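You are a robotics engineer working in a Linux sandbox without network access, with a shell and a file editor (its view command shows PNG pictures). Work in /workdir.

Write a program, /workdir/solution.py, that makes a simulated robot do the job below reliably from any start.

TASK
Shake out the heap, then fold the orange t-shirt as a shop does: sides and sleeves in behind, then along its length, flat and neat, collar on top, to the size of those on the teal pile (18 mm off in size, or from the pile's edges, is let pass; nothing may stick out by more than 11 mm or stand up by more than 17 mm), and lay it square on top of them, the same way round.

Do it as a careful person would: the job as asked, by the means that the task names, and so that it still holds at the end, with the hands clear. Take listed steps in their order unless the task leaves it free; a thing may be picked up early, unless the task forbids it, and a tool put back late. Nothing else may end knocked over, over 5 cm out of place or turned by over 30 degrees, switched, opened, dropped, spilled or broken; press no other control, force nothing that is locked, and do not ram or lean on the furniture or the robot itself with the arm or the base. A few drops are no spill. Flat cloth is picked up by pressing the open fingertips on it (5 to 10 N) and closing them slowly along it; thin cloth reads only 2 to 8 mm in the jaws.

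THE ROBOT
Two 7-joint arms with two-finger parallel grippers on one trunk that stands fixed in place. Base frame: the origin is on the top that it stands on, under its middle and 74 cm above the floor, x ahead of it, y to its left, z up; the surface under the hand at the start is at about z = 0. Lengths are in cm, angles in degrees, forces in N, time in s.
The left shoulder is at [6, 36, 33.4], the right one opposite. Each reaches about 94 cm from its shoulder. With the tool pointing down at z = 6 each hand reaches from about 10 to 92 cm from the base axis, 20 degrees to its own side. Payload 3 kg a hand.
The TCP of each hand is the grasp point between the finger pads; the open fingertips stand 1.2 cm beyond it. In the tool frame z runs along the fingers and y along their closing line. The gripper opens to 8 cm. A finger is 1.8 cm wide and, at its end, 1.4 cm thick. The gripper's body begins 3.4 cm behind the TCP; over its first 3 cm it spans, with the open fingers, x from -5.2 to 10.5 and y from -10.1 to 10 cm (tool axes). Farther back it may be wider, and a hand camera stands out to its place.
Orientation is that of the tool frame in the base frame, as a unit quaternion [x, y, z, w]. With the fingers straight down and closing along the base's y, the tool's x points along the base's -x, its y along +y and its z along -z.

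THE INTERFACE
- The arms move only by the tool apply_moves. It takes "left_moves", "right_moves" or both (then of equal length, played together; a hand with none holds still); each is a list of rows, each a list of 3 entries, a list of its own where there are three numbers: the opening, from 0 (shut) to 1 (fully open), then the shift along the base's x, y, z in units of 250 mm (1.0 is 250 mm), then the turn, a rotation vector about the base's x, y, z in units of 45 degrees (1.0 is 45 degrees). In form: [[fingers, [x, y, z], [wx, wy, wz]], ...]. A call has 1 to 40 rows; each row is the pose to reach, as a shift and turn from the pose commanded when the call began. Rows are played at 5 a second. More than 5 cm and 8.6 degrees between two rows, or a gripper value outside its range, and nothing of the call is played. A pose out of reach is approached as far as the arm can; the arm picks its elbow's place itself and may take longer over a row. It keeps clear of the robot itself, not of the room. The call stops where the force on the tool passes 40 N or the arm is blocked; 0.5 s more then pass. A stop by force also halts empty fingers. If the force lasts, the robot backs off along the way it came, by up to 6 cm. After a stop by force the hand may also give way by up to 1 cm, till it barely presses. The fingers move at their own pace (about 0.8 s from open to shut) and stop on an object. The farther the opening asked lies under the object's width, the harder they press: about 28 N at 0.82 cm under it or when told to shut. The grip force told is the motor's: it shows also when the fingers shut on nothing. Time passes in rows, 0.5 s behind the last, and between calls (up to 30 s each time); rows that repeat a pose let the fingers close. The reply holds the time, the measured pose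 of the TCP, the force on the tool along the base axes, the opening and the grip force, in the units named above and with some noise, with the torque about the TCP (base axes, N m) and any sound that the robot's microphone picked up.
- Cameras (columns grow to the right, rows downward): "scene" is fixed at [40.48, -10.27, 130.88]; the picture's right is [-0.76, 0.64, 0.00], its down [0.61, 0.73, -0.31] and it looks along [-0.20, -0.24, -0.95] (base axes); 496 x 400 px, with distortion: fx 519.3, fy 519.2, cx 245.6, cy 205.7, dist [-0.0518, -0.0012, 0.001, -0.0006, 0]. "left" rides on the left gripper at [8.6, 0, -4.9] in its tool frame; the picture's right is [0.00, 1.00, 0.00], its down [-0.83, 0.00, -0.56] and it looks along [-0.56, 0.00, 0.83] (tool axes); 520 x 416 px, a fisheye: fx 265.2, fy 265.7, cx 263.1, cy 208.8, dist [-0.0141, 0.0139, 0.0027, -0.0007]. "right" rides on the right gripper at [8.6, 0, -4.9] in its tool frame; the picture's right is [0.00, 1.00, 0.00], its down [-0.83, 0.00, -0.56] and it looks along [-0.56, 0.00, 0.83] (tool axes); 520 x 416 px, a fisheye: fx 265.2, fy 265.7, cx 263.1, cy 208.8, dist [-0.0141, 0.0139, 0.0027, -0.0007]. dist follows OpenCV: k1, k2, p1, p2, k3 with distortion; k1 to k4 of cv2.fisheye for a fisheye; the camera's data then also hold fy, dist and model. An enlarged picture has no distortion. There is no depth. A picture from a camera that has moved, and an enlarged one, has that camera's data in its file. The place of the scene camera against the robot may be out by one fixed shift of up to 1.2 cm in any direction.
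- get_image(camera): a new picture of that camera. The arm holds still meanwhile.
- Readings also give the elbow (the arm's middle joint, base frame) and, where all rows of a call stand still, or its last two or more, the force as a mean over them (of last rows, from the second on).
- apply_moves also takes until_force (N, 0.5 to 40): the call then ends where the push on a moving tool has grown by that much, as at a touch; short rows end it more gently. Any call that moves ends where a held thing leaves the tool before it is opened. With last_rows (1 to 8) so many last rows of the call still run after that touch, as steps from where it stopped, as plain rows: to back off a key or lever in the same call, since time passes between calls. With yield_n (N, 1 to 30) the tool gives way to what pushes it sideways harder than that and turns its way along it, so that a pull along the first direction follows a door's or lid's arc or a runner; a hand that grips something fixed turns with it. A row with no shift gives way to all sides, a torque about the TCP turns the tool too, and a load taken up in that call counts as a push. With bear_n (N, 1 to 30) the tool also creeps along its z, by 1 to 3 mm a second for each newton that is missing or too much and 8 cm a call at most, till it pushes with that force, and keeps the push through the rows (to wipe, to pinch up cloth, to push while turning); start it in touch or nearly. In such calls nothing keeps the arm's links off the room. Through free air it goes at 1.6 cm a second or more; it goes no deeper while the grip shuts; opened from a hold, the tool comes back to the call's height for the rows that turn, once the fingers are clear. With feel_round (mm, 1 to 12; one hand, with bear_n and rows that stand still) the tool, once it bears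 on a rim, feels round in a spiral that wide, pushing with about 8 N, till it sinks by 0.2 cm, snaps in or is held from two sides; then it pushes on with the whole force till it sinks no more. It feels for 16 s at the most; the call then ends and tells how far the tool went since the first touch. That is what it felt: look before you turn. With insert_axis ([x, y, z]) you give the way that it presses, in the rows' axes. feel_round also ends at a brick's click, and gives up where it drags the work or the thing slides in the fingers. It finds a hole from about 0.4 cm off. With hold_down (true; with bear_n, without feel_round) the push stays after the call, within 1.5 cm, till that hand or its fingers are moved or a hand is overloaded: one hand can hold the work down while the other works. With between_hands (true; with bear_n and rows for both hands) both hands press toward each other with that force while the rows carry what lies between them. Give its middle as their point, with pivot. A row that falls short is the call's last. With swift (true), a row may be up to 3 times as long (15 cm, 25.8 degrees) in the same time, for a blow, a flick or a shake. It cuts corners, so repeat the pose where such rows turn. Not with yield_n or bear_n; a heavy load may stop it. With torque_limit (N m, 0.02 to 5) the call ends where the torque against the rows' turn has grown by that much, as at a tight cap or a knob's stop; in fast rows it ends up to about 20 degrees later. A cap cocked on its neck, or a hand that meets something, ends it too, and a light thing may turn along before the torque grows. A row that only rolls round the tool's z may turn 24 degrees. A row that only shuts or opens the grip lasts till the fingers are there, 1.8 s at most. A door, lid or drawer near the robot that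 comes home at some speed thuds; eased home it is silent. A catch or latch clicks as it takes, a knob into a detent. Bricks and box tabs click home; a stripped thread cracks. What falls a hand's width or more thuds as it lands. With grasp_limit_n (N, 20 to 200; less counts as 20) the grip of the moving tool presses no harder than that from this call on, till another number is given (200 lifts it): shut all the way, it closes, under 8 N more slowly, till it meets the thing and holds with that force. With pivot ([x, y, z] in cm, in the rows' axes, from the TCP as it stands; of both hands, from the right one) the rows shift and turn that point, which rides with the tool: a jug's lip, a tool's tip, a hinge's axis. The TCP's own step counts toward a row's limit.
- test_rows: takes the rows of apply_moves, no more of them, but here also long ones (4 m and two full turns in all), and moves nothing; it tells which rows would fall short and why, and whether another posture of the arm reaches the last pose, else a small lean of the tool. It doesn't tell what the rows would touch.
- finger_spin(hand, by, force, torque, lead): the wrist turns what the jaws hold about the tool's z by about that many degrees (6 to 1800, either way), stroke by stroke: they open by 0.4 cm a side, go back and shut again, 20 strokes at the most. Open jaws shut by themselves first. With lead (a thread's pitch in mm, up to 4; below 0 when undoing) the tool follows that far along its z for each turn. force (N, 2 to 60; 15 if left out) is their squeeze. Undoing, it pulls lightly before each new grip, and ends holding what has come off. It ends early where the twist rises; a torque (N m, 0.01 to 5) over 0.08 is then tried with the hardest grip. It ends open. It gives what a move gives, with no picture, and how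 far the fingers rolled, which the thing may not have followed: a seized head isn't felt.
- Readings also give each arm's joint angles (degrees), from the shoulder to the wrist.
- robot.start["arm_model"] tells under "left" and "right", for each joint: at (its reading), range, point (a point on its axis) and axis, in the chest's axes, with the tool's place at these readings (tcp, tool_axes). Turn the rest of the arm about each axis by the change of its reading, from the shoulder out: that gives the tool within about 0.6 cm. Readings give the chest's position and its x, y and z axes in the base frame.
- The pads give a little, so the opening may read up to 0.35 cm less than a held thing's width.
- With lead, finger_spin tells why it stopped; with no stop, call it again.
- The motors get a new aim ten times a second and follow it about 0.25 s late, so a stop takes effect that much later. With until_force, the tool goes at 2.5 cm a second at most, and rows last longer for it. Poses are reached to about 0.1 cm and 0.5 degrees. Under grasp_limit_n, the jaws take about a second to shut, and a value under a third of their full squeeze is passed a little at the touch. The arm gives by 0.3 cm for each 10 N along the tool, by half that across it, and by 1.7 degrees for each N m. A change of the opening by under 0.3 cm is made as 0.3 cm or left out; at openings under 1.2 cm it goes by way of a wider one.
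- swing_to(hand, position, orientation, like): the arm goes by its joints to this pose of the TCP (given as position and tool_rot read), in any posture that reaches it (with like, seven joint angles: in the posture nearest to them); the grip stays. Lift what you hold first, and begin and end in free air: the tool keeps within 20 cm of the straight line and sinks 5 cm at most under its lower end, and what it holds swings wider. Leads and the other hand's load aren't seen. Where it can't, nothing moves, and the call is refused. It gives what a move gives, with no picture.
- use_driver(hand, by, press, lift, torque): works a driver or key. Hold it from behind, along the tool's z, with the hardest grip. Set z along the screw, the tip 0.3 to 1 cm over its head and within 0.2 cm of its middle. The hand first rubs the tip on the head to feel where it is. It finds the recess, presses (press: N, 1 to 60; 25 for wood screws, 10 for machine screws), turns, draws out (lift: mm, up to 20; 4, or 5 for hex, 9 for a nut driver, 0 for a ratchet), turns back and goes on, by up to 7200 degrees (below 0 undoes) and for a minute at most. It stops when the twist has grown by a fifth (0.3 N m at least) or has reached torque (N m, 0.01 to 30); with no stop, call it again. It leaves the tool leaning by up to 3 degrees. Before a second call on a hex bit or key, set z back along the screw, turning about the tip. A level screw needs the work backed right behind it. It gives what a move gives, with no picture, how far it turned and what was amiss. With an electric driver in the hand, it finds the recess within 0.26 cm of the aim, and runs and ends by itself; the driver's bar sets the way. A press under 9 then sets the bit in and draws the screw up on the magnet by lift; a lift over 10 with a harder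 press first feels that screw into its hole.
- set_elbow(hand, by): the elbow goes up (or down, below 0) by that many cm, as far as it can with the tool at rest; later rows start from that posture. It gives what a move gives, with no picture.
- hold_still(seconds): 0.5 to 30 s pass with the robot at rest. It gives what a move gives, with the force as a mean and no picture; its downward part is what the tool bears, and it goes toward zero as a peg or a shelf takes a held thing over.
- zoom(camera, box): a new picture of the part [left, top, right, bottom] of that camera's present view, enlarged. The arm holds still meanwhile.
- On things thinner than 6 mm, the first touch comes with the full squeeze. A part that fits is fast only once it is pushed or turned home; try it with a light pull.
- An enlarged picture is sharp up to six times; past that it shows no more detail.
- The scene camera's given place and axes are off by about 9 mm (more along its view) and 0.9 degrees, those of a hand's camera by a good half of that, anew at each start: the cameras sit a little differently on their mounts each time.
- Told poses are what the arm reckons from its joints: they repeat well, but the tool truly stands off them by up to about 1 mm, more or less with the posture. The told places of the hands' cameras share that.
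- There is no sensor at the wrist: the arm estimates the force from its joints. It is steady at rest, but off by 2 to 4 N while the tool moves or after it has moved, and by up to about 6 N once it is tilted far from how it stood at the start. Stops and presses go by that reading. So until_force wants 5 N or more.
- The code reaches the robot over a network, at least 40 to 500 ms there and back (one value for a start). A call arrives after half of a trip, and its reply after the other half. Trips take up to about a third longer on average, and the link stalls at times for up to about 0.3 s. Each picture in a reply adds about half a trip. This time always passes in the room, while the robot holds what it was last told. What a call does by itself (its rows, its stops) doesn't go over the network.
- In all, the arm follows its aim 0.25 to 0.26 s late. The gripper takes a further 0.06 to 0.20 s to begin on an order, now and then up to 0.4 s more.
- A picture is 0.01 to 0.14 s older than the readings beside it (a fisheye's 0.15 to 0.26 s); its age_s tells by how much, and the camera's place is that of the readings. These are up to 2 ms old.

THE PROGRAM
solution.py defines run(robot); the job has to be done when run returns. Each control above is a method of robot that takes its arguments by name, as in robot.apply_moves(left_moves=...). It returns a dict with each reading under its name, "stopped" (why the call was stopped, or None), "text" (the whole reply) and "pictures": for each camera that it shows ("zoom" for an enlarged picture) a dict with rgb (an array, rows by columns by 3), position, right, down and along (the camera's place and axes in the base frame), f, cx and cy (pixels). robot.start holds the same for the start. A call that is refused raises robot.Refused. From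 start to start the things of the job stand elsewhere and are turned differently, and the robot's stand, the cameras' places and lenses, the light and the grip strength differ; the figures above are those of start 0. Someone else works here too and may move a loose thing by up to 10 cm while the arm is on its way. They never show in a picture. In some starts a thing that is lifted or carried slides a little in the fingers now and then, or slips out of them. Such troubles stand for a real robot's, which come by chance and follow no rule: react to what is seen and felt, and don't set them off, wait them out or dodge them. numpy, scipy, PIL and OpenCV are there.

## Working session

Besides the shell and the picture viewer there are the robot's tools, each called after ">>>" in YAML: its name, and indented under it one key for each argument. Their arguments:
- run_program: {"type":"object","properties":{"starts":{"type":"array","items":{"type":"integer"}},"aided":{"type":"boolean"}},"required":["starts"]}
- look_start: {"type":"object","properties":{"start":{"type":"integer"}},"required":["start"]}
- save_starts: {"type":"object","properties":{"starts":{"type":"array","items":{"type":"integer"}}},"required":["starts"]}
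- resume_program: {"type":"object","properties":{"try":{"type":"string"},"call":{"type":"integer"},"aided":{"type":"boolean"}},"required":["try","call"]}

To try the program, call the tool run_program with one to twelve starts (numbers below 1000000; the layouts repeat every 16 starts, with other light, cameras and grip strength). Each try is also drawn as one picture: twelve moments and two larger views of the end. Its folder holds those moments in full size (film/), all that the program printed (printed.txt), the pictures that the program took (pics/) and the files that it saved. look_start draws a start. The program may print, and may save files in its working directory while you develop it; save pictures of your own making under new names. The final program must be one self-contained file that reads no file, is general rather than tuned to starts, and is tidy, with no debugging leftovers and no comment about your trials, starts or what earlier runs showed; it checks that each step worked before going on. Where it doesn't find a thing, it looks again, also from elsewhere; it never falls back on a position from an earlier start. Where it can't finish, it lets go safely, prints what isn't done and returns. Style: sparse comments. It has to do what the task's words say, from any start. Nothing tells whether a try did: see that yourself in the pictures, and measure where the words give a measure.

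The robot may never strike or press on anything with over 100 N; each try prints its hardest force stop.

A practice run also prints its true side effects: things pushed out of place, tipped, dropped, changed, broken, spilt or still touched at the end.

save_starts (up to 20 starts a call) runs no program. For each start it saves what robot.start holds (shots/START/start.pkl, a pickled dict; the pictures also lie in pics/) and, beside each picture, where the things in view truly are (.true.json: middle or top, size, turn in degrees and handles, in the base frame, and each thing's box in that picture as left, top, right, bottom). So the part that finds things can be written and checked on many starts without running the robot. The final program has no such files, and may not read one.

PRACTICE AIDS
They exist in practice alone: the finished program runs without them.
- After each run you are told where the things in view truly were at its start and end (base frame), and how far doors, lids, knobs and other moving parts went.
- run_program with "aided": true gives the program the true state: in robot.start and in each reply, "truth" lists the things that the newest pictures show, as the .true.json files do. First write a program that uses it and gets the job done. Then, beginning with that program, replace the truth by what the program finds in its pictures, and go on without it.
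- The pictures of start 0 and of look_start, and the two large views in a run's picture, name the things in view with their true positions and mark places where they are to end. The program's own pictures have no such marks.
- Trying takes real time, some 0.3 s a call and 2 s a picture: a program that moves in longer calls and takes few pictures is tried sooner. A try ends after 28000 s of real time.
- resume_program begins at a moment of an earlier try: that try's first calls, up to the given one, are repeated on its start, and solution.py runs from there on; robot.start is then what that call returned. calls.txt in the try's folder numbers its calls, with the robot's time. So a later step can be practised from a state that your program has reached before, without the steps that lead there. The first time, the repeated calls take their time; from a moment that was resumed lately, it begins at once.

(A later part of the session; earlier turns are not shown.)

View /workdir/pics/a.png

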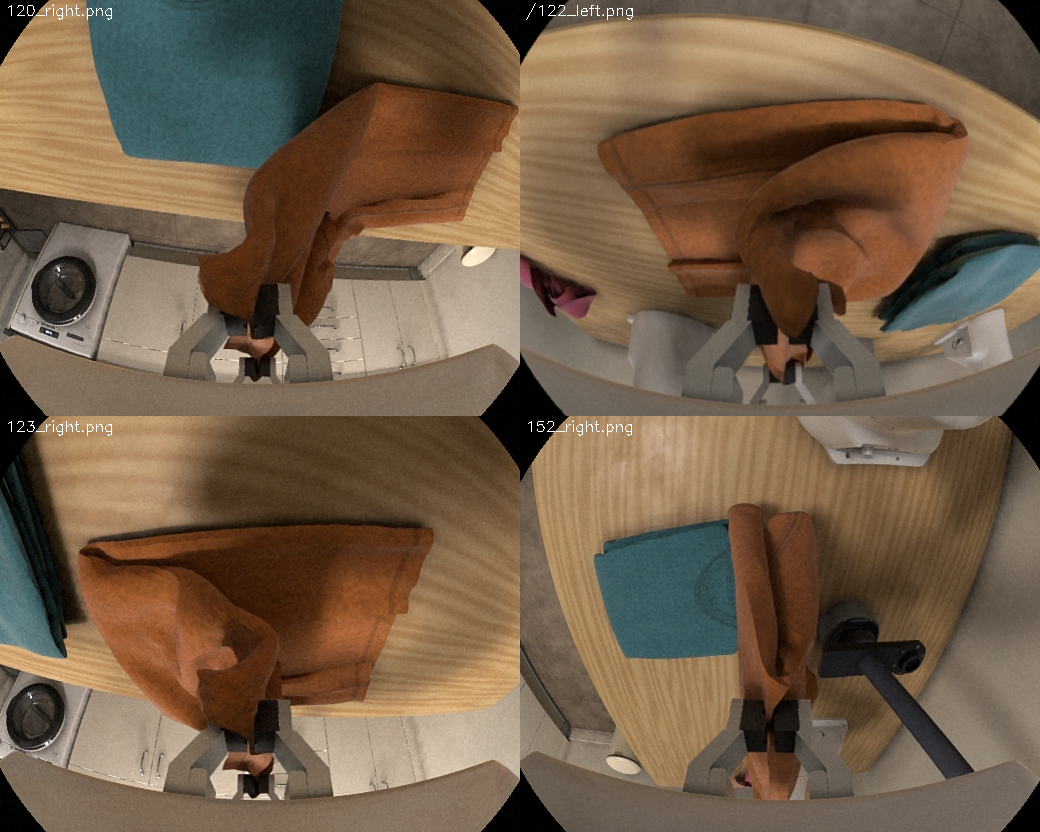

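```bash
cd /workdir; ls dev runs | head -80; wc -l dev/*.py; cat dev/base.py
```

```text
dev:
base.py
build.sh
common.py
dbg.py
dry.py
exp1.py
exp2.py
fake.py
fast.py
job.py
job_016.py
job_017.py
job_old.py
kin.py
looks.py
main.py
relief.py
res.py
shape.py
sheet.py
show.sh
smoke.py
t1.py
t2.py
t3.py
t4.py
t5.py
viz.py

runs:
002_start1
003_start0
004_start0
005_start0
006_start0
007_start15
007_start3
007_start6
007_start9
008_start0
008_start13
008_start15
008_start3
008_start6
008_start9
009_start0
009_start3
009_start6
009_start9
010_start6
011_start0
011_start1
011_start3
012_start0
012_start1
012_start3
013_start0
013_start1
013_start13
013_start3
013_start6
013_start9
014_start0
014_start1
014_start10
014_start11
014_start2
014_start3
014_start4
014_start5
014_start6
014_start7
014_start8
014_start9
015_start0
015_start1
015_start2
015_start3
015_start4
   201 dev/base.py
    23 dev/common.py
    22 dev/dbg.py
    66 dev/dry.py
    66 dev/exp1.py
    17 dev/exp2.py
    27 dev/fake.py
    27 dev/fast.py
   563 dev/job.py
   449 dev/job_016.py
   510 dev/job_017.py
   299 dev/job_old.py
    53 dev/kin.py
    15 dev/looks.py
    26 dev/main.py
    31 dev/relief.py
    23 dev/res.py
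   140 dev/shape.py
    14 dev/sheet.py
     6 dev/smoke.py
    15 dev/t1.py
    10 dev/t2.py
     8 dev/t3.py
    15 dev/t4.py
    19 dev/t5.py
    33 dev/viz.py
  2678 total
import numpy as np
import cv2
from scipy import ndimage, optimize, stats
from scipy.spatial.transform import Rotation as Rot

HANDS = ("left", "right")
OTHER = {"left": "right", "right": "left"}
SIDE = {"left": 1, "right": -1}
SHOULDER = {"left": np.array([6.0, 36.0, 33.4]), "right": np.array([6.0, -36.0, 33.4])}
DOWN = Rot.from_quat([0, 1, 0, 0])
TIP = 1.24
WRIST_NEAR, WRIST_FAR = 25.0, 69.5
BOX = (-6.0, 66.0, -96.0, 80.0)
RES = 0.2


def unit(v):
    v = np.asarray(v, float)
    return v / max(np.linalg.norm(v), 1e-9)


def at(xy, z):
    return np.array([xy[0], xy[1], z], float)


def heading(v):
    return np.degrees(np.arctan2(v[1], v[0]))


def tool(yaw=0.0, lean=0.0, roll=0.0):
    """Fingers down, closing across `yaw`; lean swings them toward the camera's side, roll to the left."""
    return Rot.from_euler("ZXY", [yaw, roll, lean], degrees=True) * DOWN


def wrist_gap(hand, pos, rot):
    axis = rot.apply([0, 0, 1])
    v = SHOULDER[hand] - (pos - 20.7 * axis)
    along = np.sum(v * axis, -1)
    return np.hypot(np.sqrt(np.maximum(np.sum(v * v, -1) - along**2, 0)) - 8.8, along)


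def eased(hand, pos, rot):
    """The least lean toward or away from the shoulder that keeps the wrist in reach."""
    gap = wrist_gap(hand, pos, rot)
    if WRIST_NEAR <= gap <= WRIST_FAR:
        return rot
    out = pos - SHOULDER[hand]
    axis = unit([out[1], -out[0], 0]) * (1 if gap > WRIST_FAR else -1)
    turns = Rot.from_rotvec(np.arange(0, 80, 0.5)[:, None] * axis, degrees=True) * rot
    gaps = wrist_gap(hand, pos, turns)
    return turns[int(np.argmin(np.maximum(0, np.maximum(gaps - WRIST_FAR, WRIST_NEAR - gaps))))]


class Arms:
    def __init__(self, robot):
        self.robot = robot
        self.last = robot.start
        self.pos, self.rot, self.aim = {}, {}, {}
        self.sync()
        self.grip = {h: min(1.0, robot.start[h + "_opening"] / 8) * (robot.start[h + "_grip_force"] < 5) for h in HANDS}

    def sync(self, hands=HANDS):
        for h in hands:
            self.pos[h] = np.array(self.last[h + "_position"], float)
            self.rot[h] = Rot.from_quat(self.last[h + "_tool_rot"])
            t = self.rot[h] * DOWN.inv()
            yaw, roll, lean = t.as_euler("ZXY", degrees=True)
            low = -150 if h == "left" else -60
            self.aim.setdefault(h, np.array([(yaw - low + 90) % 360 + low - 90, lean, roll]))

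    def play(self, paths, **kw):
        n = max(len(p) for p in paths.values())
        paths = {h: list(p) + [p[-1]] * (n - len(p)) for h, p in paths.items()}
        for i in range(0, n, 40):
            args = {}
            for h, path in paths.items():
                args[h + "_moves"] = [[float(g), ((p - self.pos[h]) / 25).tolist(),
                                       ((r * self.rot[h].inv()).as_rotvec(degrees=True) / 45).tolist()]
                                      for p, r, g in path[i:i + 40]]
            self.last = self.robot.apply_moves(**args, **kw)
            for h, path in paths.items():
                p, r, g = path[i:i + 40][-1]
                self.pos[h], self.rot[h], self.grip[h] = np.array(p, float), r, g
            if self.last["stopped"] or "out of reach" in self.last["text"]:
                self.sync(paths)
                say(self.last, "SHORT", True)
                return False
        return True

    def plan(self, ways, step, turn):
        """ways: for each hand equally many (position, (yaw, lean), grip); None keeps a value."""
        state = {h: (self.pos[h], self.aim[h], self.grip[h]) for h in ways}
        off = {h: (self.rot[h] * eased(h, self.pos[h], tool(*self.aim[h])).inv()).as_rotvec() for h in ways}
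        rows = {h: [] for h in ways}
        for k in range(len(next(iter(ways.values())))):
            legs = {}
            for h in ways:
                new = (list(ways[h][k]) + [None] * 3)[:3]
                new = [a if b is None else np.array(b, float) for a, b in zip(state[h], new)]
                new[1] = np.r_[new[1], 0][:3]
                legs[h], state[h] = (state[h], new), new

            def pose(h, t):
                (p0, a0, _), (p1, a1, g) = legs[h]
                p = p0 + (p1 - p0) * t
                return p, Rot.from_rotvec(off[h] * (1 - t) * (k == 0)) * eased(h, p, tool(*(a0 + (a1 - a0) * t))), float(g)

            ts = np.linspace(0, 1, 33)
            cost = np.full(32, 1e-6)
            for h in ways:
                fine = [pose(h, t) for t in ts]
                cost = np.maximum(cost, [max(np.linalg.norm(b[0] - a[0]) / step, np.degrees((b[1] * a[1].inv()).magnitude()) / turn)
                                         for a, b in zip(fine, fine[1:])])
            total = np.r_[0, np.cumsum(cost)]
            n = int(np.ceil(total[-1]))
            for t in np.interp(np.arange(1, n + 1) / n * total[-1], total, ts):
                for h in ways:
                    rows[h].append(pose(h, t))
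        return rows, {h: state[h][1] for h in ways}

    def go(self, step=4.5, turn=7.5, **ways):
        rows, aim = self.plan(ways, step, turn)
        self.aim.update(aim)
        return self.play(rows, **({"swift": True} if step > 5 or turn > 8.6 else {}))

    def swing(self, hand, pos, aim, like):
        """Go to a pose in free air and arrive there in a given posture."""
        try:
            self.last = self.robot.swing_to(hand=hand, position=[float(v) for v in pos], orientation=tool(*aim).as_quat().tolist(), like=like)
        except self.robot.Refused:
            log("swing refused", hand)
            return self.go(**{hand: [(pos, aim)]})
        self.aim[hand] = np.r_[aim, 0][:3].astype(float)
        self.sync([hand])
        say(self.last, "swing", True)
        return not self.last["stopped"]

    def pinch(self, hands, force):
        paths = {h: [(self.pos[h], self.rot[h], self.grip[h] * k) for k in (1, 1, 0.5, 0)] for h in hands}
        if not self.play(paths, bear_n=force):
            self.play({h: [(self.pos[h], self.rot[h], 0)] * 2 for h in hands})
        self.sync(hands)


def project(pic, pts):
    d = np.asarray(pts, float) - pic["position"]
    x, y, z = d @ pic["right"], d @ pic["down"], d @ pic["along"]
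    k = pic.get("dist")
    if pic.get("model") == "fisheye":
        r = np.hypot(x, y) + 1e-9
        t = np.arctan2(r, z)
        s = t * (1 + k[0] * t**2 + k[1] * t**4 + k[2] * t**6 + k[3] * t**8) / r
        u, v, bad = x * s, y * s, t > 1.05
    else:
        bad = z < 1e-3
        z = np.where(bad, 1, z)
        u, v = x / z, y / z
    return np.where(bad[..., None], -1e4, np.stack([pic["f"] * u + pic["cx"], pic.get("fy", pic["f"]) * v + pic["cy"]], -1))


def plane(box, res, z=0.0):
    X, Y = np.meshgrid(np.arange(box[0], box[1], res), np.arange(box[2], box[3], res), indexing="ij")
    return np.stack([X, Y, np.full_like(X, z)], -1)


def sample(pic, image, pts):
    uv = project(pic, pts).astype(np.float32)
    return cv2.remap(image, uv[..., 0], uv[..., 1], cv2.INTER_LINEAR)


def ortho(pic, box, res, z=0.0):
    return sample(pic, pic["rgb"], plane(box, res, z))


def hues(pic):
    log = np.log(cv2.GaussianBlur(pic["rgb"].astype(np.float32), (0, 0), 0.8) + 3)
    return np.dstack([log[..., 0] - log[..., 1], log[..., 1] - log[..., 2], log[..., 0]])


def wood_hue(pic):
    h = sample(pic, hues(pic), plane((-5, 50, -85, 70), 0.5)).reshape(-1, 3)
    h = h[(h[:, 2] > 3.5) & (h[:, 1] > 0.12) & (h[:, 0] > -0.1)]
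    h = h[h[:, 0] < np.percentile(h[:, 0], 25) + 0.1]
    return np.median(h[:, :2], 0)


def orange(pic, wood):
    h = hues(pic)
    return np.where((h[..., 1] > wood[1] - 0.08) & (h[..., 2] > 2.3), h[..., 0] - wood[0], 0).astype(np.float32)


def biggest(mask):
    lab, n = ndimage.label(mask)
    return lab == 1 + np.argmax(np.bincount(lab.ravel())[1:]) if n else mask


def zoom_on(robot, hand, pic, xy, half, z=0.5):
    uv = project(pic, np.array([[xy[0] + a, xy[1] + b, z] for a in (-half, half) for b in (-half, half)]))
    h, w = pic["rgb"].shape[:2]
    lo, hi = np.maximum(uv.min(0), 0), np.minimum(uv.max(0), [w - 1, h - 1])
    return robot.zoom(camera=hand, box=[int(v) for v in (*lo, *hi)])["pictures"]["zoom"]
```

```bash
cd /workdir; cat dev/shape.py; cat dev/dbg.py; cat dev/main.py dev/res.py dev/dry.py dev/build.sh
```

```text
# ---------------------------------------------------------------- the shirt's cut
# u runs across the shirt from its middle, v down it from the line of the neck points.
HALF_CUT = np.array([[0, 1.3], [3, 1.0], [5.65, 0], [6.8, 1.0], [16, 4.5], [27.3, 11.5], [21.5, 21], [17.4, 19.6], [16.6, 47.4], [0, 47.4]])
CUT = np.vstack([HALF_CUT, HALF_CUT[-2:0:-1] * [-1, 1]])
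LENGTH = 47.4
SLEEVE, HEM = HALF_CUT[5], HALF_CUT[8]


def cut_distance():
    grid = np.zeros((1400, 1400), np.uint8)
    cv2.fillPoly(grid, [np.round((CUT[:, ::-1] + [45, 70]) * 10).astype(np.int32)], 1)
    return ((ndimage.distance_transform_edt(1 - grid) - ndimage.distance_transform_edt(grid)) / 10).astype(np.float32)


CUT_DISTANCE = cut_distance()


def across(v):
    return np.array([-v[1], v[0]])


def toward(angle):
    return np.array([np.cos(np.radians(angle)), np.sin(np.radians(angle))])


class Lie:
    """The cut laid on the table, perhaps with one straight fold; the part with the neck stays in place."""

    def __init__(self, q):
        self.q = np.array(q, float)
        self.down = toward(q[2])
        self.side = across(self.down)
        self.axes = np.array([self.side * q[3], self.down * q[3] + self.side * q[4]])
        self.origin = self.q[:2] - np.array([0, LENGTH / 2]) @ self.axes
        self.fold = (toward(q[5]), q[6] + toward(q[5]) @ self.q[:2]) if len(q) > 5 else None
        self.miss = 1.0

    def depth(self, xy):
        return xy @ self.fold[0] - self.fold[1] if self.fold else np.full(np.shape(xy)[:-1], 99.0)

    def mirror(self, xy):
        return xy - 2 * self.depth(xy)[..., None] * self.fold[0]

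    def unfolded(self, uv):
        return self.origin + np.asarray(uv, float) @ self.axes

    def place(self, uv):
        xy = self.unfolded(uv)
        return np.where(self.depth(xy)[..., None] < 0, self.mirror(xy), xy) if self.fold else xy

    def cut(self, xy):
        return (np.asarray(xy, float) - self.origin) @ np.linalg.inv(self.axes)

    def layer(self, xy):
        return ndimage.map_coordinates(CUT_DISTANCE, ((self.cut(xy).reshape(-1, 2) + [70, 45]) * 10).T, order=1, mode="nearest")

    def bare(self, uv):
        """Whether no other part of the shirt lies over or under this point of the cut."""
        return not self.fold or self.layer(self.mirror(self.unfolded(uv)))[0] > 0

    def outside(self, xy):
        if not self.fold:
            return self.layer(xy)
        return np.maximum(np.minimum(self.layer(xy), self.layer(self.mirror(xy))), -self.depth(xy))


def fit_lie(view, folded, within=True, guesses=()):
    """The lie whose outline best matches the shirt's; `miss` is the share of area that differs."""
    pts = view.xy[view.shirt]
    near = ndimage.distance_transform_edt(~view.shirt) * RES < 14
    known = (view.shirt | view.table) & near & within

    def cells(k):
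        keep = known[::k, ::k]
        return view.xy[::k, ::k][keep], view.shirt[::k, ::k][keep].astype(float), (k * RES) ** 2

    def errors(q, grid, soft):
        xy, seen, area = grid
        lie = Lie(q)
        e = (np.clip(0.5 - lie.outside(xy) / soft, 0, 1) - seen) * np.sqrt(area)
        return np.r_[e, (q[3] - 1) * 120, q[4] * 60]

    coarse, fine = cells(10), cells(3)
    mid = pts.mean(0)
    inner = plane((-28, 28, 0, LENGTH), 2.0)[..., :2].reshape(-1, 2)
    inner = inner[Lie([LENGTH / 2, 0, 0, 1, 0]).layer(inner[:, ::-1]) < 0]
    guesses = list(guesses)
    if guesses:
        pass
    elif not folded:
        guesses = [[*(mid + s), a, 1, 0] for a in range(0, 360, 15) for s in ([0, 0], [5, 0])]
    else:
        hull = cv2.approxPolyDP(cv2.convexHull(pts.astype(np.float32)), 1.5, True)[:, 0]
        edges = sorted(zip(hull, np.roll(hull, -1, 0)), key=lambda e: -np.linalg.norm(e[0] - e[1]))
        for a, b in edges[:3]:
            t = unit(b - a)
            n = across(t) * np.sign(across(t) @ (mid - a))
            for angle in range(0, 360, 12):
                for gap in range(-6, 22, 4):
                    q = np.array([*(a + n * gap), angle, 1, 0, heading(n), -gap])
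                    q[:2] += t * ((mid - Lie(q).place(inner).mean(0)) @ t)
                    if Lie(q).depth(Lie(q).origin) > -3:
                        guesses.append(q)
    guesses.sort(key=lambda q: np.sum(errors(q, coarse, 4) ** 2))
    scale = np.array([1, 1, 3, 0.03, 0.03, 3, 1])[:len(guesses[0])]

    def refine(q, grid, soft):
        q = np.array(q, float)
        r = optimize.least_squares(lambda d: errors(q + (d - 1) * scale, grid, soft), np.ones(len(q)), diff_step=0.03, max_nfev=25)
        return r.cost, q + (r.x - 1) * scale

    _, q = min((refine(q, coarse, 4) for q in guesses[:12]), key=lambda r: r[0])
    lie = Lie(refine(q, fine, 1.2)[1])
    lie.miss = np.mean((lie.outside(fine[0]) < 0) != (fine[1] > 0)) / np.mean(fine[1])
    return lie


class View:
    """Pictures laid onto a level plane and sorted into shirt, pile, table and unknown."""

    def __init__(self, shots, z=0.4):
        P = plane(BOX, RES, z)
        self.xy = P[..., :2]
        best = np.full(P.shape[:2], np.inf)
        hue = np.zeros(P.shape, np.float32)
        for pic, wood in shots:
            h = sample(pic, hues(pic), P)
            far = np.linalg.norm(P - pic["position"], axis=2) ** 2 / pic["position"][2] / pic["f"]
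            h[..., :2] -= wood
            use = (sample(pic, np.ones(pic["rgb"].shape[:2], np.float32), P) > 0.999) & (h[..., 2] > 2.3)
            far = np.where((h[..., 1] < -0.13) & (h[..., 0] > -0.3), far * 100, far)
            use &= far < best
            hue[use], best[use] = h[use], far[use]
        seen = np.isfinite(best)
        warm = seen & (hue[..., 1] > -0.1)
        self.shirt = ndimage.binary_fill_holes(biggest(ndimage.binary_opening(warm & (hue[..., 0] > 0.15), iterations=2)))
        self.table = warm & (np.abs(hue[..., 0]) < 0.15) & ~self.shirt
        self.pile = ndimage.binary_fill_holes(biggest(ndimage.binary_opening(seen & (hue[..., 0] < -0.3), iterations=2)))

import pickle, time
T0 = time.time()
LOG = open("log.txt", "w")
def log(*a):
    print(*[np.round(x, 1).tolist() if isinstance(x, np.ndarray) else round(float(x), 2) if isinstance(x, (float, np.floating)) else x for x in a], file=LOG, flush=True)
def say(r, tag="", loud=False):
    extra = [l for l in r["text"].split("\n") if not l.startswith(("left_", "right_", "time_s", "chest", "left joints", "right joints"))]
    log(tag, "real %.0f sim %.1f" % (time.time() - T0, r["time_s"]), "L", np.array(r["left_position"]), r["left_opening"], np.array(r["left_force"]), "R", np.array(r["right_position"]), r["right_opening"], np.array(r["right_force"]), (r["stopped"] or "")[:70])
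    if loud: log("    joints", r["left_joint angles"], r["right_joint angles"])
def truth(r, show=True):
    for t in r.get("truth", []) if not isinstance(r.get("truth"), dict) else r["truth"].get("things", []):
        if "orange" in t["name"]:
            c = np.array(t["own_corners"] + [t["neck"]])
            if show: log("   truth", c, "open", t["lies_open"], "top", t["top_z"])
            return t
PILE_AT = [(32.2,-9.6),(32.4,-6.4),(28.8,-6.2),(33.7,-15.7),(31.5,-8.3),(32,-5.3),(32.5,-4.5),(33.7,-8.3),(29.1,-6.9),(27.8,-6.1),(29.6,-9.3),(30.3,-5.4),(31,-14.9),(32.9,-14.5),(35.1,-14.7),(32.2,-14.9)]
def layout(robot):
    T = robot.start.get("truth", [])
    T = T.get("things", []) if isinstance(T, dict) else T
    c = max([t["centre"] for t in T if "teal" in t["name"]] or [[0, 0, 0]], key=lambda c: c[2])
    return int(np.argmin(np.linalg.norm(np.array(PILE_AT) - c[:2], axis=1)))


def variants(k):
    V["hem"], V["hem_in"] = ((90, 1.0), (0, 1.8))[k % 2]
    V["tip"] = k // 2 % 2
    V["shoulder_in"], V["shoulder_open"], V["shoulder_force"] = ((3.0, 0.7, 10), (2.2, 0.85, 10), (3.0, 0.7, 7))[k % 3]
    V["bite"], V["fold_open"] = ((1.2, 0.7), (2.8, 0.6), (0.8, 0.5))[k // 4 % 3]


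def run(robot):
    k = layout(robot)
    variants(k)
    log("layout", k, "V", V)
    job = Job(robot)
    try:
        view = job.fold_outer(*job.open_out(job.survey()))
        job.stack(job.fold_length(view))
    except Setback as e:
        print("setback", e)
        log("SETBACK", e)
        for h in HANDS:
            job.picture(h)
    except Exception:
        import traceback
        print("CRASH")
        log(traceback.format_exc())


def run(robot):
    job = Job(robot)
    job.front = 52.3
    try:
        centre, along = job.find_pile()
        k = int(np.argmin(np.linalg.norm(np.array(PILE_AT) - centre, axis=1)))
        if k == 0:
            V.update(tip=1, bite=2.0, fold_open=0.5)
        log("layout", k, "V", V)
        view = job.look()
        view = job.fold_outer(view, job.half_folded(view))
        job.stack(job.fold_length(view))
    except Setback as e:
        print("setback", e)
        log("SETBACK", e)
        for h in HANDS:
            job.picture(h)
    except Exception:
        import traceback
        print("CRASH")
        log(traceback.format_exc())


def pretend(job):
    import types
    xy = plane(BOX, RES)[..., :2]
    def lie(q): return Lie(q).outside(xy.reshape(-1, 2)).reshape(xy.shape[:2]) < 0
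    def rect(x0, x1, y0, y1): return (xy[..., 0] > x0) & (xy[..., 0] < x1) & (xy[..., 1] > y0) & (xy[..., 1] < y1)
    L = Lie([25, 33, 130, 1, 0]); a, b = L.unfolded([[27.3, 11.5], [-16.6, 47.4]]); n = across(unit(b - a)); n *= np.sign(n @ (L.origin - a))
    def stage(k):
        y = getattr(job, "pile_left", 0) + 4.5; yh = max(y + 23, 29)
        return dict(survey=lambda: rect(28, 40, -75, -65), spread=lambda: rect(33, 43, 18, 33), diag=lambda: lie([25, 33, 130, 1, 0, heading(n), (a - L.q[:2]) @ n]), lay_open=lambda: lie([31.5, 36, 88, 1, 0]),
                    flip=lambda: lie([27.6, 36.5, 83, 1, 0, -7, -10.7]), fold_outer=lambda: lie([27.6, 36.5, 83, 1, 0, -7, -10.7]) & (Lie([27.6, 36.5, 83, 1, 0, -7, -10.7]).depth(xy) < 21),
                    shift_strip=lambda: rect(27.5, 48.5, y, y + 47), fold_length=lambda: rect(27.5, 48.5, yh - 22, yh + 2))[k]()
    cur = ["survey"]
    def wrap(name):
        f = getattr(job, name)
        def g(*a, **k):
            cur[0] = name; r = f(*a, **k)
            if name == "spread": cur[0] = "diag"
            return r
        g.__name__ = name
        setattr(job, name, g)
    for k in ("spread", "lay_open", "flip", "fold_outer", "fold_length"): wrap(k)
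    real = job.view
    def view(*h, z=0.4):
        if cur[0] == "survey" or z > 3:
            v = real(*h, z=z); job.kept = getattr(job, "kept", v)
        else:
            v = types.SimpleNamespace(xy=xy, pile=job.kept.pile)
        top = (xy[..., 0] < 52.3) & (xy[..., 1] < 71) & (xy[..., 1] > -88)
        v.shirt = stage(cur[0]) & top; v.table = top & ~v.shirt & ~v.pile
        return v
    job.stereo = lambda *a: None
    job.view = view; job.hang_length = lambda w: 53; job.face_up = lambda l: True
    job.holds = lambda h: job.arms.grip[h] == 0
    def pinch(hands, force): job.arms.play({h: [(job.arms.pos[h], job.arms.rot[h], 0)] for h in hands})
    job.arms.pinch = pinch
    t = job.tighten
    job.tighten = lambda most: t(most * 0.45)


def variants(k):
    V["hem"], V["hem_in"] = ((90, 1.0), (0, 1.8))[k % 2]
    V["tip"] = k // 2 % 2
    V["shoulder_in"], V["shoulder_open"], V["shoulder_force"] = ((3.0, 0.7, 10), (2.2, 0.85, 10), (3.0, 0.7, 7))[k % 3]
    V["bite"], V["fold_open"] = ((1.2, 0.7), (2.8, 0.6), (0.8, 0.5))[k // 4 % 3]


def run(robot):
    k = layout(robot)
    variants(k)
    log("layout", k, "V", V)
    job = Job(robot)
    pretend(job)
    try:
        view = job.fold_outer(*job.open_out(job.survey()))
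        job.stack(job.fold_length(view))
    except Setback as e:
        print("setback", e)
        log("SETBACK", e)
        for h in HANDS:
            job.picture(h)
    except Exception:
        import traceback
        print("CRASH")
        log(traceback.format_exc())
#!/bin/bash
cd /workdir/dev; cat base.py shape.py dbg.py job.py ${1:-main.py} > ../solution.py; python -m pyflakes ../solution.py 2>/dev/null; python -m py_compile ../solution.py
```

```bash
cd /workdir; sed -n 1,420p dev/job.py
```

```text
class Setback(Exception):
    pass


def wrapped(hand, xy, yaw):
    """The same yaw, counted from the middle of the wrist's range, and how far from that middle it is."""
    middle = heading(np.asarray(xy)[:2] - SHOULDER[hand][:2]) - 45 * SIDE[hand]
    off = (yaw - middle + 180) % 360 - 180
    return middle + off, abs(off)


def clear_of_bases(pos, rot):
    body = pos + np.array([[0, 7.5, -6], [0, -7.5, -6], [8, 0, -6], [0, 0, -20]]) @ np.swapaxes(rot.as_matrix(), -1, -2)
    return np.all([np.linalg.norm((body - base)[..., :2], axis=-1).min(-1) > 15 for base in SHOULDER.values()], 0)


def pinch_aim(hand, xy, yaw, lean=0, also=(), swivel=20):
    """The (yaw, lean) nearest to the wanted one with which the hand reaches xy, or None; `swivel` degrees of yaw weigh as 6 of lean."""
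    change, leans = [a.ravel() for a in np.meshgrid(np.arange(-90, 270, 10.0), np.arange(-16, 31, 2.0))]
    yaws, off = wrapped(hand, xy, yaw + change)
    rot = Rot.from_euler("ZY", np.c_[yaws, leans], degrees=True) * DOWN
    fine = off < 152
    for p in (xy, *also):
        gap = wrist_gap(hand, at(p, 1.6), rot)
        fine &= (gap > WRIST_NEAR + 2) & (gap < WRIST_FAR - 0.5) & clear_of_bases(at(p, 1.6), rot)
    cost = np.abs((change + 90) % 180 - 90) / swivel + np.abs(leans - lean) / 6 + 2.0 * (change > 90)
    if fine.any():
        k = np.argmin(np.where(fine, cost, np.inf))
        return yaws[k], leans[k]


def snap(view, xy, margin, front):
    """The point nearest to xy that lies `margin` inside the shirt's outline and well on the table."""
    inside = ndimage.distance_transform_edt(~view.table) * RES
    pts = view.xy[view.shirt & (np.abs(inside - margin) < 0.15) & (view.xy[..., 0] < front - 2.8)]
    return pts[np.argmin(np.linalg.norm(pts - xy, axis=1))]


def edge_line(pts, down, sign, skip=(7, 3)):
    """A side edge as a point and a direction; sign picks the side."""
    v, u = pts @ down, pts @ across(down) * sign
    bins = np.arange(v.min() + skip[0], v.max() - skip[1], 1.0)
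    far = np.array([u[np.abs(v - b) < 0.5].max() for b in bins])
    slope, offset = stats.siegelslopes(far, bins)
    point = down * bins.mean() + across(down) * sign * (offset + slope * bins.mean() + RES / 2)
    return point, unit(down + across(down) * sign * slope)


def ends(pts, point, down):
    """Where a line through the shirt enters and leaves it."""
    v = ((pts - point) @ down)[np.abs((pts - point) @ across(down)) < 0.6]
    if not len(v):
        raise Setback("the shirt's outline is not as expected")
    return point + down * v.min(), point + down * v.max()


def peak(pts, near, direction, radius):
    """The farthest point in a direction among those near a place."""
    pts = pts[np.linalg.norm(pts - near, axis=1) < radius]
    if not len(pts):
        raise Setback("the shirt's outline is not as expected")
    return pts[pts @ direction > (pts @ direction).max() - 0.25].mean(0)


class Strip:
    """The shirt with both sides folded in, measured along its middle."""

    def __init__(self, view, down, skip=(6, 3)):
        self.pts = view.xy[view.shirt]
        self.edges = [edge_line(self.pts, down, s, skip) for s in (1, -1)]
        self.down = unit(self.edges[0][1] + self.edges[1][1])
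        self.side = across(self.down)
        v = self.pts @ self.down
        self.top, self.bottom = v.min(), v.max()

    def edge(self, k, v):
        point, along = self.edges[k]
        return point + along * (v - point @ self.down) / (along @ self.down)

    def middle(self, v):
        return (self.edge(0, v) + self.edge(1, v)) / 2

    def width(self, v):
        return (self.edge(0, v) - self.edge(1, v)) @ self.side

    def end(self, v, u, k):
        return ends(self.pts, self.middle(v) + u * self.side, self.down)[k]


LOOK = ([44, 33, 48], (0, 22), 1)
PARK = {"left": ([42, 52, 45], (-45, 0), 1), "right": ([38, -38, 38], (45, 0), 1)}
POSTURE = {"left": [4, -17, 0, 113, 1, 106, 4], "right": [-4, -44, 0, 151, 0, 73, -49]}
FACING = {"left": -90, "right": 90}
LEFTWARD = np.array([0, 1.0])


class Job:
    def __init__(self, robot):
        self.robot, self.arms, self.wood, self.pinched = robot, Arms(robot), {}, {}
        self.truth = None

    def go(self, step=4.5, turn=7.5, **ways):
        if not self.arms.go(step, turn, **ways):
            raise Setback(self.arms.last["stopped"] or "a place was out of reach")

    def picture(self, hand):
        reply = self.robot.get_image(camera=hand)
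        self.truth = truth(reply) or self.truth
        pic = reply["pictures"][hand]
        if hand not in self.wood:
            self.wood[hand] = wood_hue(pic)
        return pic

    def view(self, *hands, z=0.4):
        self.shots = [(self.picture(h), self.wood[h]) for h in hands]
        return View(self.shots, z)

    def look(self, z=0.4):
        arms = self.arms
        near = {h: [([36, arms.pos[h][1], max(arms.pos[h][2], 26)],)] for h in HANDS if arms.pos[h][0] < 32}
        if near:
            arms.go(**near)
        arms.go(left=[LOOK, ()], right=[PARK["right"], ()])
        for h, pose in (("left", LOOK), ("right", PARK["right"])):
            if np.abs(np.array(arms.last[h + "_joint angles"]) - POSTURE[h]).max() > 28:
                log("posture", h, arms.last[h + "_joint angles"])
                arms.swing(h, *pose[:2], POSTURE[h])
        return self.view("left", z=z)

    def holds(self, hand):
        return self.arms.grip[hand] == 0 and self.arms.last[hand + "_opening"] > 0.12

    def take(self, opening=0.5, top=0.4, above=12, force=7, **spots):
        """Pinch the cloth at each hand's (xy, aim)."""
        arms = self.arms
        if any(aim is None for _, aim in spots.values()):
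            raise Setback("the cloth lies out of reach")
        for attempt in range(3):
            self.go(**{h: [(at(xy, top + above), aim, opening), (at(xy, top + 4),), (at(xy, top + 1.7),)] for h, (xy, aim) in spots.items()})
            arms.pinch(list(spots), force)
            say(arms.last, "pinch %.2f %d" % (opening, force))
            self.pinched.update({h: (xy, across(toward(aim[0])) * opening * 4) for h, (xy, aim) in spots.items()})
            spots = {h: s for h, s in spots.items() if not self.holds(h)}
            if not spots:
                return
            opening, above = min(1, opening + 0.15), 4
            self.go(**{h: [(arms.pos[h] + [0, 0, 3],), (None, None, opening)] for h in spots})
        raise Setback("the cloth would not come between the fingers")

    def lift(self, *hands, by=5):
        arms = self.arms
        self.go(**{h: [(arms.pos[h] + [0, 0, by],), ()] for h in hands})
        arms.sync(hands)
        say(arms.last, "lifted")
        if not all(self.holds(h) for h in hands):
            raise Setback("the cloth slipped from the fingers")

    def span(self):
        """The length of cloth left between the two pinches."""
        (a, gather_a), (b, gather_b) = self.pinched["left"], self.pinched["right"]
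        return np.linalg.norm(a - b) - abs(gather_a @ unit(a - b)) - abs(gather_b @ unit(a - b))

    def tighten(self, most):
        """Move the left hand outward until the resting right hand feels the cloth pull; gives the span that just keeps it taut."""
        arms = self.arms
        rest, pulls = arms.last["right_force"][1], []
        for _ in range(int(most / 2)):
            if not arms.play({"left": [(arms.pos["left"] + [0, 2, 0], arms.rot["left"], 0)] * 4}):
                raise Setback("the cloth slipped from the fingers")
            pull = arms.last["right_force"][1] - rest
            pulls.append(pull)
            if pull > 1.5:
                break
        span = np.linalg.norm(arms.pos["left"] - arms.pos["right"])
        log("taut", span, np.array(pulls))
        return span - max(pull - V["pull"], 0) / 1.6

    def release(self, *hands, opening=0.35, away=(0, 0, 11)):
        arms = self.arms
        arms.play({h: [(arms.pos[h], arms.rot[h], opening)] for h in hands})
        self.go(**{h: [(arms.pos[h] + [0, 0, 3], None, opening), (arms.pos[h] + [0, 0, 3] + away,)] for h in hands})

    def put_down(self):
        """Lay down whatever the hands still hold and take them clear."""
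        arms = self.arms
        arms.sync()
        say(arms.last, "put down", True)
        held = [h for h in HANDS if self.holds(h) and arms.pos[h][2] > 9]
        free = [h for h in HANDS if h not in held]
        if free:
            arms.play({h: [(arms.pos[h] + [0, 0, 1], arms.rot[h], max(0.5, arms.grip[h]))] for h in free})
            arms.go(**{h: [(at(arms.pos[h], max(arms.pos[h][2], 22)),)] for h in free})
            arms.go(**{h: [PARK[h]] for h in free})
        if held:
            y = {"right": max(self.pile_left + 14, 20), "left": 52 if len(held) > 1 else 40}
            arms.go(**{h: [(at(arms.pos[h], 55),), ([46, y[h], 55], (FACING[h], 0)), ([46, y[h], 25],), ([29, y[h], 4],)] for h in held})
            self.release(*held)

    def shake(self, *hands, depth=9):
        arms = self.arms
        if not arms.play({h: [(arms.pos[h] - [0, 0, depth * s], arms.rot[h], 0) for s in (1, 0, 1, 0, 0)] for h in hands}, swift=True):
            raise Setback("the shake was cut short")

    def survey(self):
        self.go(left=[LOOK, ()], right=[([36, -45, 35], (0, 20), 1), ()])
        view = self.view("left", "right")
        self.front = np.percentile([view.xy[column, j, 0].max() for j, column in enumerate(view.table.T) if column.any()], 50)
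        self.pile = view.xy[view.pile][::7]
        self.pile_left = self.pile[:, 1].max()
        log("front", self.front, "pile left", self.pile_left)
        return view

    def hang_length(self, watcher):
        pic, pos = self.picture(watcher), self.arms.pos[OTHER[watcher]]
        side = at(across(unit((pos - pic["position"])[:2])), 0)
        S, Z = np.meshgrid(np.arange(-25, 25, RES), np.arange(0, pos[2], RES))
        P = at(pos, 0) + S[..., None] * side + Z[..., None] * np.array([0, 0, 1])
        seen = biggest(ndimage.binary_opening(sample(pic, orange(pic, self.wood[watcher]), P) > 0.15, iterations=2))
        if not seen.any():
            raise Setback("nothing hangs from the hand")
        return pos[2] - Z[seen].min()

    def grip_at(self, hand, xy, yaw, lean=0):
        """A hand's (xy, aim) if it can pinch there well clear of the pile, else None."""
        aim = pinch_aim(hand, xy, yaw, lean)
        if aim and np.linalg.norm(self.pile - xy, axis=1).min() > 7.5:
            return xy, aim

    def sharp_corner(self, view):
        """The most pointed corner of the outline that a hand can pinch upright."""
        cover = ndimage.gaussian_filter(view.shirt.astype(float), 1.5 / RES)
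        rim = view.shirt & ndimage.binary_dilation(view.table, iterations=3) & (view.xy[..., 0] < self.front - 2)
        rim &= ~ndimage.binary_erosion(view.shirt)
        pts, found = view.xy[view.shirt], []
        for tip, blunt in sorted(zip(view.xy[rim], cover[rim]), key=lambda c: c[1])[:400:4]:
            d = unit(tip - pts[np.linalg.norm(pts - tip, axis=1) < 4].mean(0))
            hand = "right" if tip[1] < 27 else "left"
            grip = self.grip_at(hand, tip - 1.5 * d, heading(d), 10)
            if grip:
                awkward = abs(grip[1][1] - 10) + abs((grip[1][0] - heading(d) + 180) % 360 - 180) / 10
                found.append((blunt + 0.003 * awkward + 0.1 * (hand == "left"), hand, grip))
        if not found:
            raise Setback("no corner of the shirt is in reach")
        return min(found, key=lambda f: f[0])[1:]

    def known_grip(self, view, lie, hand, point, margin, turn=-90):
        """A grip on a point of the cut, if that lies bare and in reach."""
        xy = snap(view, lie.place(point), margin, self.front)
        if np.linalg.norm(xy - lie.place(point)) < 3.5:
            return self.grip_at(hand, xy, heading(lie.place(point + np.array([0, 0.1])) - lie.place(point)) + turn)

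    def next_move(self, view, lie):
        """Choose how to take up a shirt whose lie is known: by one side, across from corner to corner, or by one corner."""
        shoulder, cuff, corner = np.array([14, 5.8]), np.array([25.5, 12.2]), np.array([16, 46.8])
        for top, opposite in ((shoulder, 1), (shoulder, -1), (cuff, -1)):
            for s in (-1, 1):
                a, b = top * [s, 1], corner * [s * opposite, 1]
                if not (lie.bare(a) and abs(lie.depth(lie.unfolded(a))) > 4 and (lie.bare(b) or opposite == 1 and abs(lie.depth(lie.unfolded(b))) < 5)):
                    continue
                right, left = self.known_grip(view, lie, "right", a, 1.9), self.known_grip(view, lie, "left", b, 1.4, 170)
                if right and left and left[0][1] > right[0][1] + 12:
                    log("two hands", a, b, right, left)
                    return (self.lay_open, right, left) if opposite == 1 else (self.lay_across, right, left)
        for hand, point in (("right", shoulder), ("left", corner)):
            for s in (1, -1):
                grip = lie.bare(point * [s, 1]) and self.known_grip(view, lie, hand, point * [s, 1], 1.6)
                if grip:
                    return self.spread, hand, grip

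    def spread(self, hand, grip):
        """Shake the shirt from one hand, pinch its lowest tip with the other and lay it down between the two."""
        other, s, (xy, aim) = OTHER[hand], SIDE[hand], grip
        log("spread from", hand, xy, aim)
        self.go(**{other: [PARK[other]], hand: [(at(xy, 22), aim)]})
        self.take(**{hand: (xy, aim)})
        self.lift(hand)
        self.go(**{hand: [(at([max(xy[0], 38), xy[1]], 62), (FACING[hand] / 2, 0))]})
        self.go(**{hand: [([38, 25 + 5 * s, 66], (FACING[hand], 0))], other: [([40, 25 - 41 * s, 42], (FACING[other], -38), 1)]})
        self.shake(hand)
        self.robot.hold_still(seconds=0.8)
        length = self.hang_length(other)
        log("length", length)
        self.go(**{hand: [([38, 25 - 11 * s, length + 3],), ([38, 25 + 19 * s, max(length - 24, 12)],)]})
        self.go(**{other: [([38, 25 - 15 * s, 22], (FACING[other], 0), 0.6), ()]})
        view = self.view(other)
        pts = view.xy[view.shirt]
        score = pts @ [-0.35, -s]
        tip = pts[score > score.max() - 0.7].mean(0)
        xy = tip + 1.8 * unit(pts[np.linalg.norm(pts - tip, axis=1) < 5].mean(0) - tip)
        log("tail", tip, xy)
        self.take(0.55, **{other: (xy, pinch_aim(other, xy, FACING[other]))})
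        self.lay_diagonal(np.clip(length - 10, 32, 44), 20)

    def lay_across(self, right, left):
        self.take(right=right, left=left)
        self.lift(*HANDS)
        self.lay_diagonal(self.span() - 1, 14)

    def lay_diagonal(self, span, doubt):
        self.go(**{h: [([40, 27 + span * SIDE[h] / 2, 38], (FACING[h], 0))] for h in HANDS})
        self.lay_inward({h: (FACING[h], 0) for h in HANDS}, span, doubt, max(self.pile_left + 2, 11), 16.5, 22, 7)
        self.release(*HANDS, opening=0.5)

    def lay_inward(self, aims, span, doubt, y, x_right, x_left, shake):
        """Hang the shirt taut between both hands, shake it and draw it in over the table's edge."""
        def ways(*places):
            return {h: [([x + skew * SIDE[h] / 2, y + np.sqrt(span**2 - skew**2) * (h == "left"), z], aims[h]) for x, z, skew in places] for h in HANDS}

        log("span", span)
        self.go(**ways((44, 38, 0), *[(49, 45, 0)] * 4))
        span = self.tighten(doubt)
        self.go(**ways((49, 45, 0)))
        self.shake(*HANDS, depth=shake)
        say(self.arms.last, "shaken")
        x_left = max(x_left, SHOULDER["left"][0] + np.sqrt(max(0, 25**2 - (y + span - SHOULDER["left"][1]) ** 2)))
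        x, skew, out = (x_right + x_left) / 2, x_left - x_right, self.front + 7
        self.go(step=3.5, **ways((out, 45, 0), (out, V["drag"], 0), (out, V["drag"], 0), (x + 5, 6, skew), (x, 3, skew)))
        say(self.arms.last, "laid", True)

    def collar_y(self):
        return max(self.pile_left + 4.5, 13.5)

    def lay_open(self, right, left):
        """Hold the shirt by one side and lay it out flat, collar to the right."""
        self.take(right=right, left=left)
        self.lift(*HANDS)
        turn = 90 - heading(left[0] - right[0])
        aims = {"right": (np.clip(right[1][0] + turn, -20, 110), 0), "left": (np.clip(left[1][0] + 30, -90, 100), 0)}
        self.lay_inward(aims, self.span() - 1, 12, self.collar_y() + 6, 19.5, 17.5, 11)
        self.release(*HANDS)

    def far_half(self, view):
        """The lie of the shirt, judged by the part that was drawn in last."""
        within = (view.xy[..., 0] > 26) & (view.xy[..., 0] < self.front - 0.3)
        lie = fit_lie(view, False, within, [[x, view.xy[view.shirt][:, 1].mean(), a, 1, 0] for x in (25, 29, 33, 37) for a in (80, 90)])
        log("far half", lie.q, "miss", lie.miss)
        return lie

    def face_up(self, lie):
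        zoom_on(self.robot, "left", self.shots[0][0], lie.place([0, 3]), 10)
        c = np.array(self.truth["own_corners"])
        return c[3, 0] > c[2, 0]

    def far_corner(self, view, lie):
        return peak(view.xy[view.shirt], lie.place(HEM * [-1, 1]), lie.down - lie.side, 7)

    def flip(self, view, lie):
        """Lift the shirt by the far fold line and lay it face down with that side folded in."""
        pts = view.xy[view.shirt]
        corner = self.far_corner(view, lie)
        a, b = lie.place([-HALF_TOP - 0.7, 2.5]), corner + (HEM[0] - HALF_HEM - 0.8) * lie.side
        log("corner", corner, lie.cut(corner))
        down = unit(b - a)
        top, hem = ends(pts, a, down)
        top = top + 2.0 * down
        if V["hem"] == "corner":
            hem, yaw = snap(view, corner, 1.3, self.front), heading(-down)
        else:
            hem, yaw = hem - V["hem_in"] * down, heading(-down) + V["hem"]
        aims = {"right": pinch_aim("right", top, heading(down)), "left": pinch_aim("left", hem, yaw)}
        log("flip grips", top, hem, aims)
        self.take(right=(top, aims["right"]), left=(hem, aims["left"]))
        self.lift(*HANDS)
        aims = {h: (aims[h][0] + 83 - heading(down), 0) for h in HANDS}
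        flap = (b - hem) @ lie.side if V["hem"] == "corner" else 0
        self.lay_inward(aims, self.span() - 1, 8, self.collar_y() + 3.5, 16.5, 21.5 - max(flap - 1.5, 0), 5)
        if flap:
            p = self.arms.pos["left"]
            self.go(step=2, left=[(p + [flap - 0.5, 0, flap - 1],), (p + [2 * flap - 1.5, -0.5, 0.2],)])
        self.release(*HANDS)

    def half_folded(self, view):
        y = view.xy[view.shirt][:, 1].mean()
        lie = fit_lie(view, True, view.xy[..., 0] < self.front - 0.3, [[x, y, a, 1, 0, -7, 18 - x] for x in (26, 29, 32) for a in (76, 83, 90)])
        log("half folded", lie.q, "miss", lie.miss, "fold at", lie.depth(lie.unfolded([[0, 2], [0, 47]])))
        return lie

    def open_out(self, view):
        """Work the shirt until it lies flat and face down, collar to the right, with the near side folded in."""
        done = None
        for attempt in range(9):
            if self.arms.last["time_s"] > V["limit"]:
                break
            move = None
            if done == self.flip:
                lie = self.half_folded(view)
                if lie.miss < 0.07:
                    return view, lie
            if done in (self.flip, self.lay_open):
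                lie = self.far_half(view)
                if lie.miss < 0.085 and done == self.lay_open and self.face_up(lie):
                    move = self.flip, view, lie
                elif lie.miss < 0.17:
                    grips = self.known_grip(view, lie, "right", np.array([-14, 5.8]), 1.9), self.grip_at("left", snap(view, self.far_corner(view, lie), 1.3, self.front), -90)
                    move = all(grips) and (self.lay_open, *grips)
            if not move and view.shirt.sum() * RES**2 > 550:
                lie = fit_lie(view, True)
                log("lie", lie.q, "miss", lie.miss)
                move = lie.miss < 0.125 and self.next_move(view, lie)
            done, *how = move or (self.spread, *self.sharp_corner(view))
            log("MOVE", done.__name__, self.arms.last["time_s"])
            try:
                done(*how)
            except Setback as e:
                log("setback", e)
                self.put_down()
                done = None
            view = self.look()
        raise Setback("the shirt would not lie flat")

    def fold_outer(self, view, lie):
        out = lie.fold[0]
        down = across(out)
        pts = view.xy[view.shirt]
        if V["tip"]:
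            outward = unit(out - 0.23 * down)
            sleeve = peak(pts, lie.place(SLEEVE * [-1, 1]), outward, 6) - 1.8 * outward
            sleeve, yaw = sleeve - outward * max(0, sleeve[0] - self.front + 1.8), heading(-outward)
```

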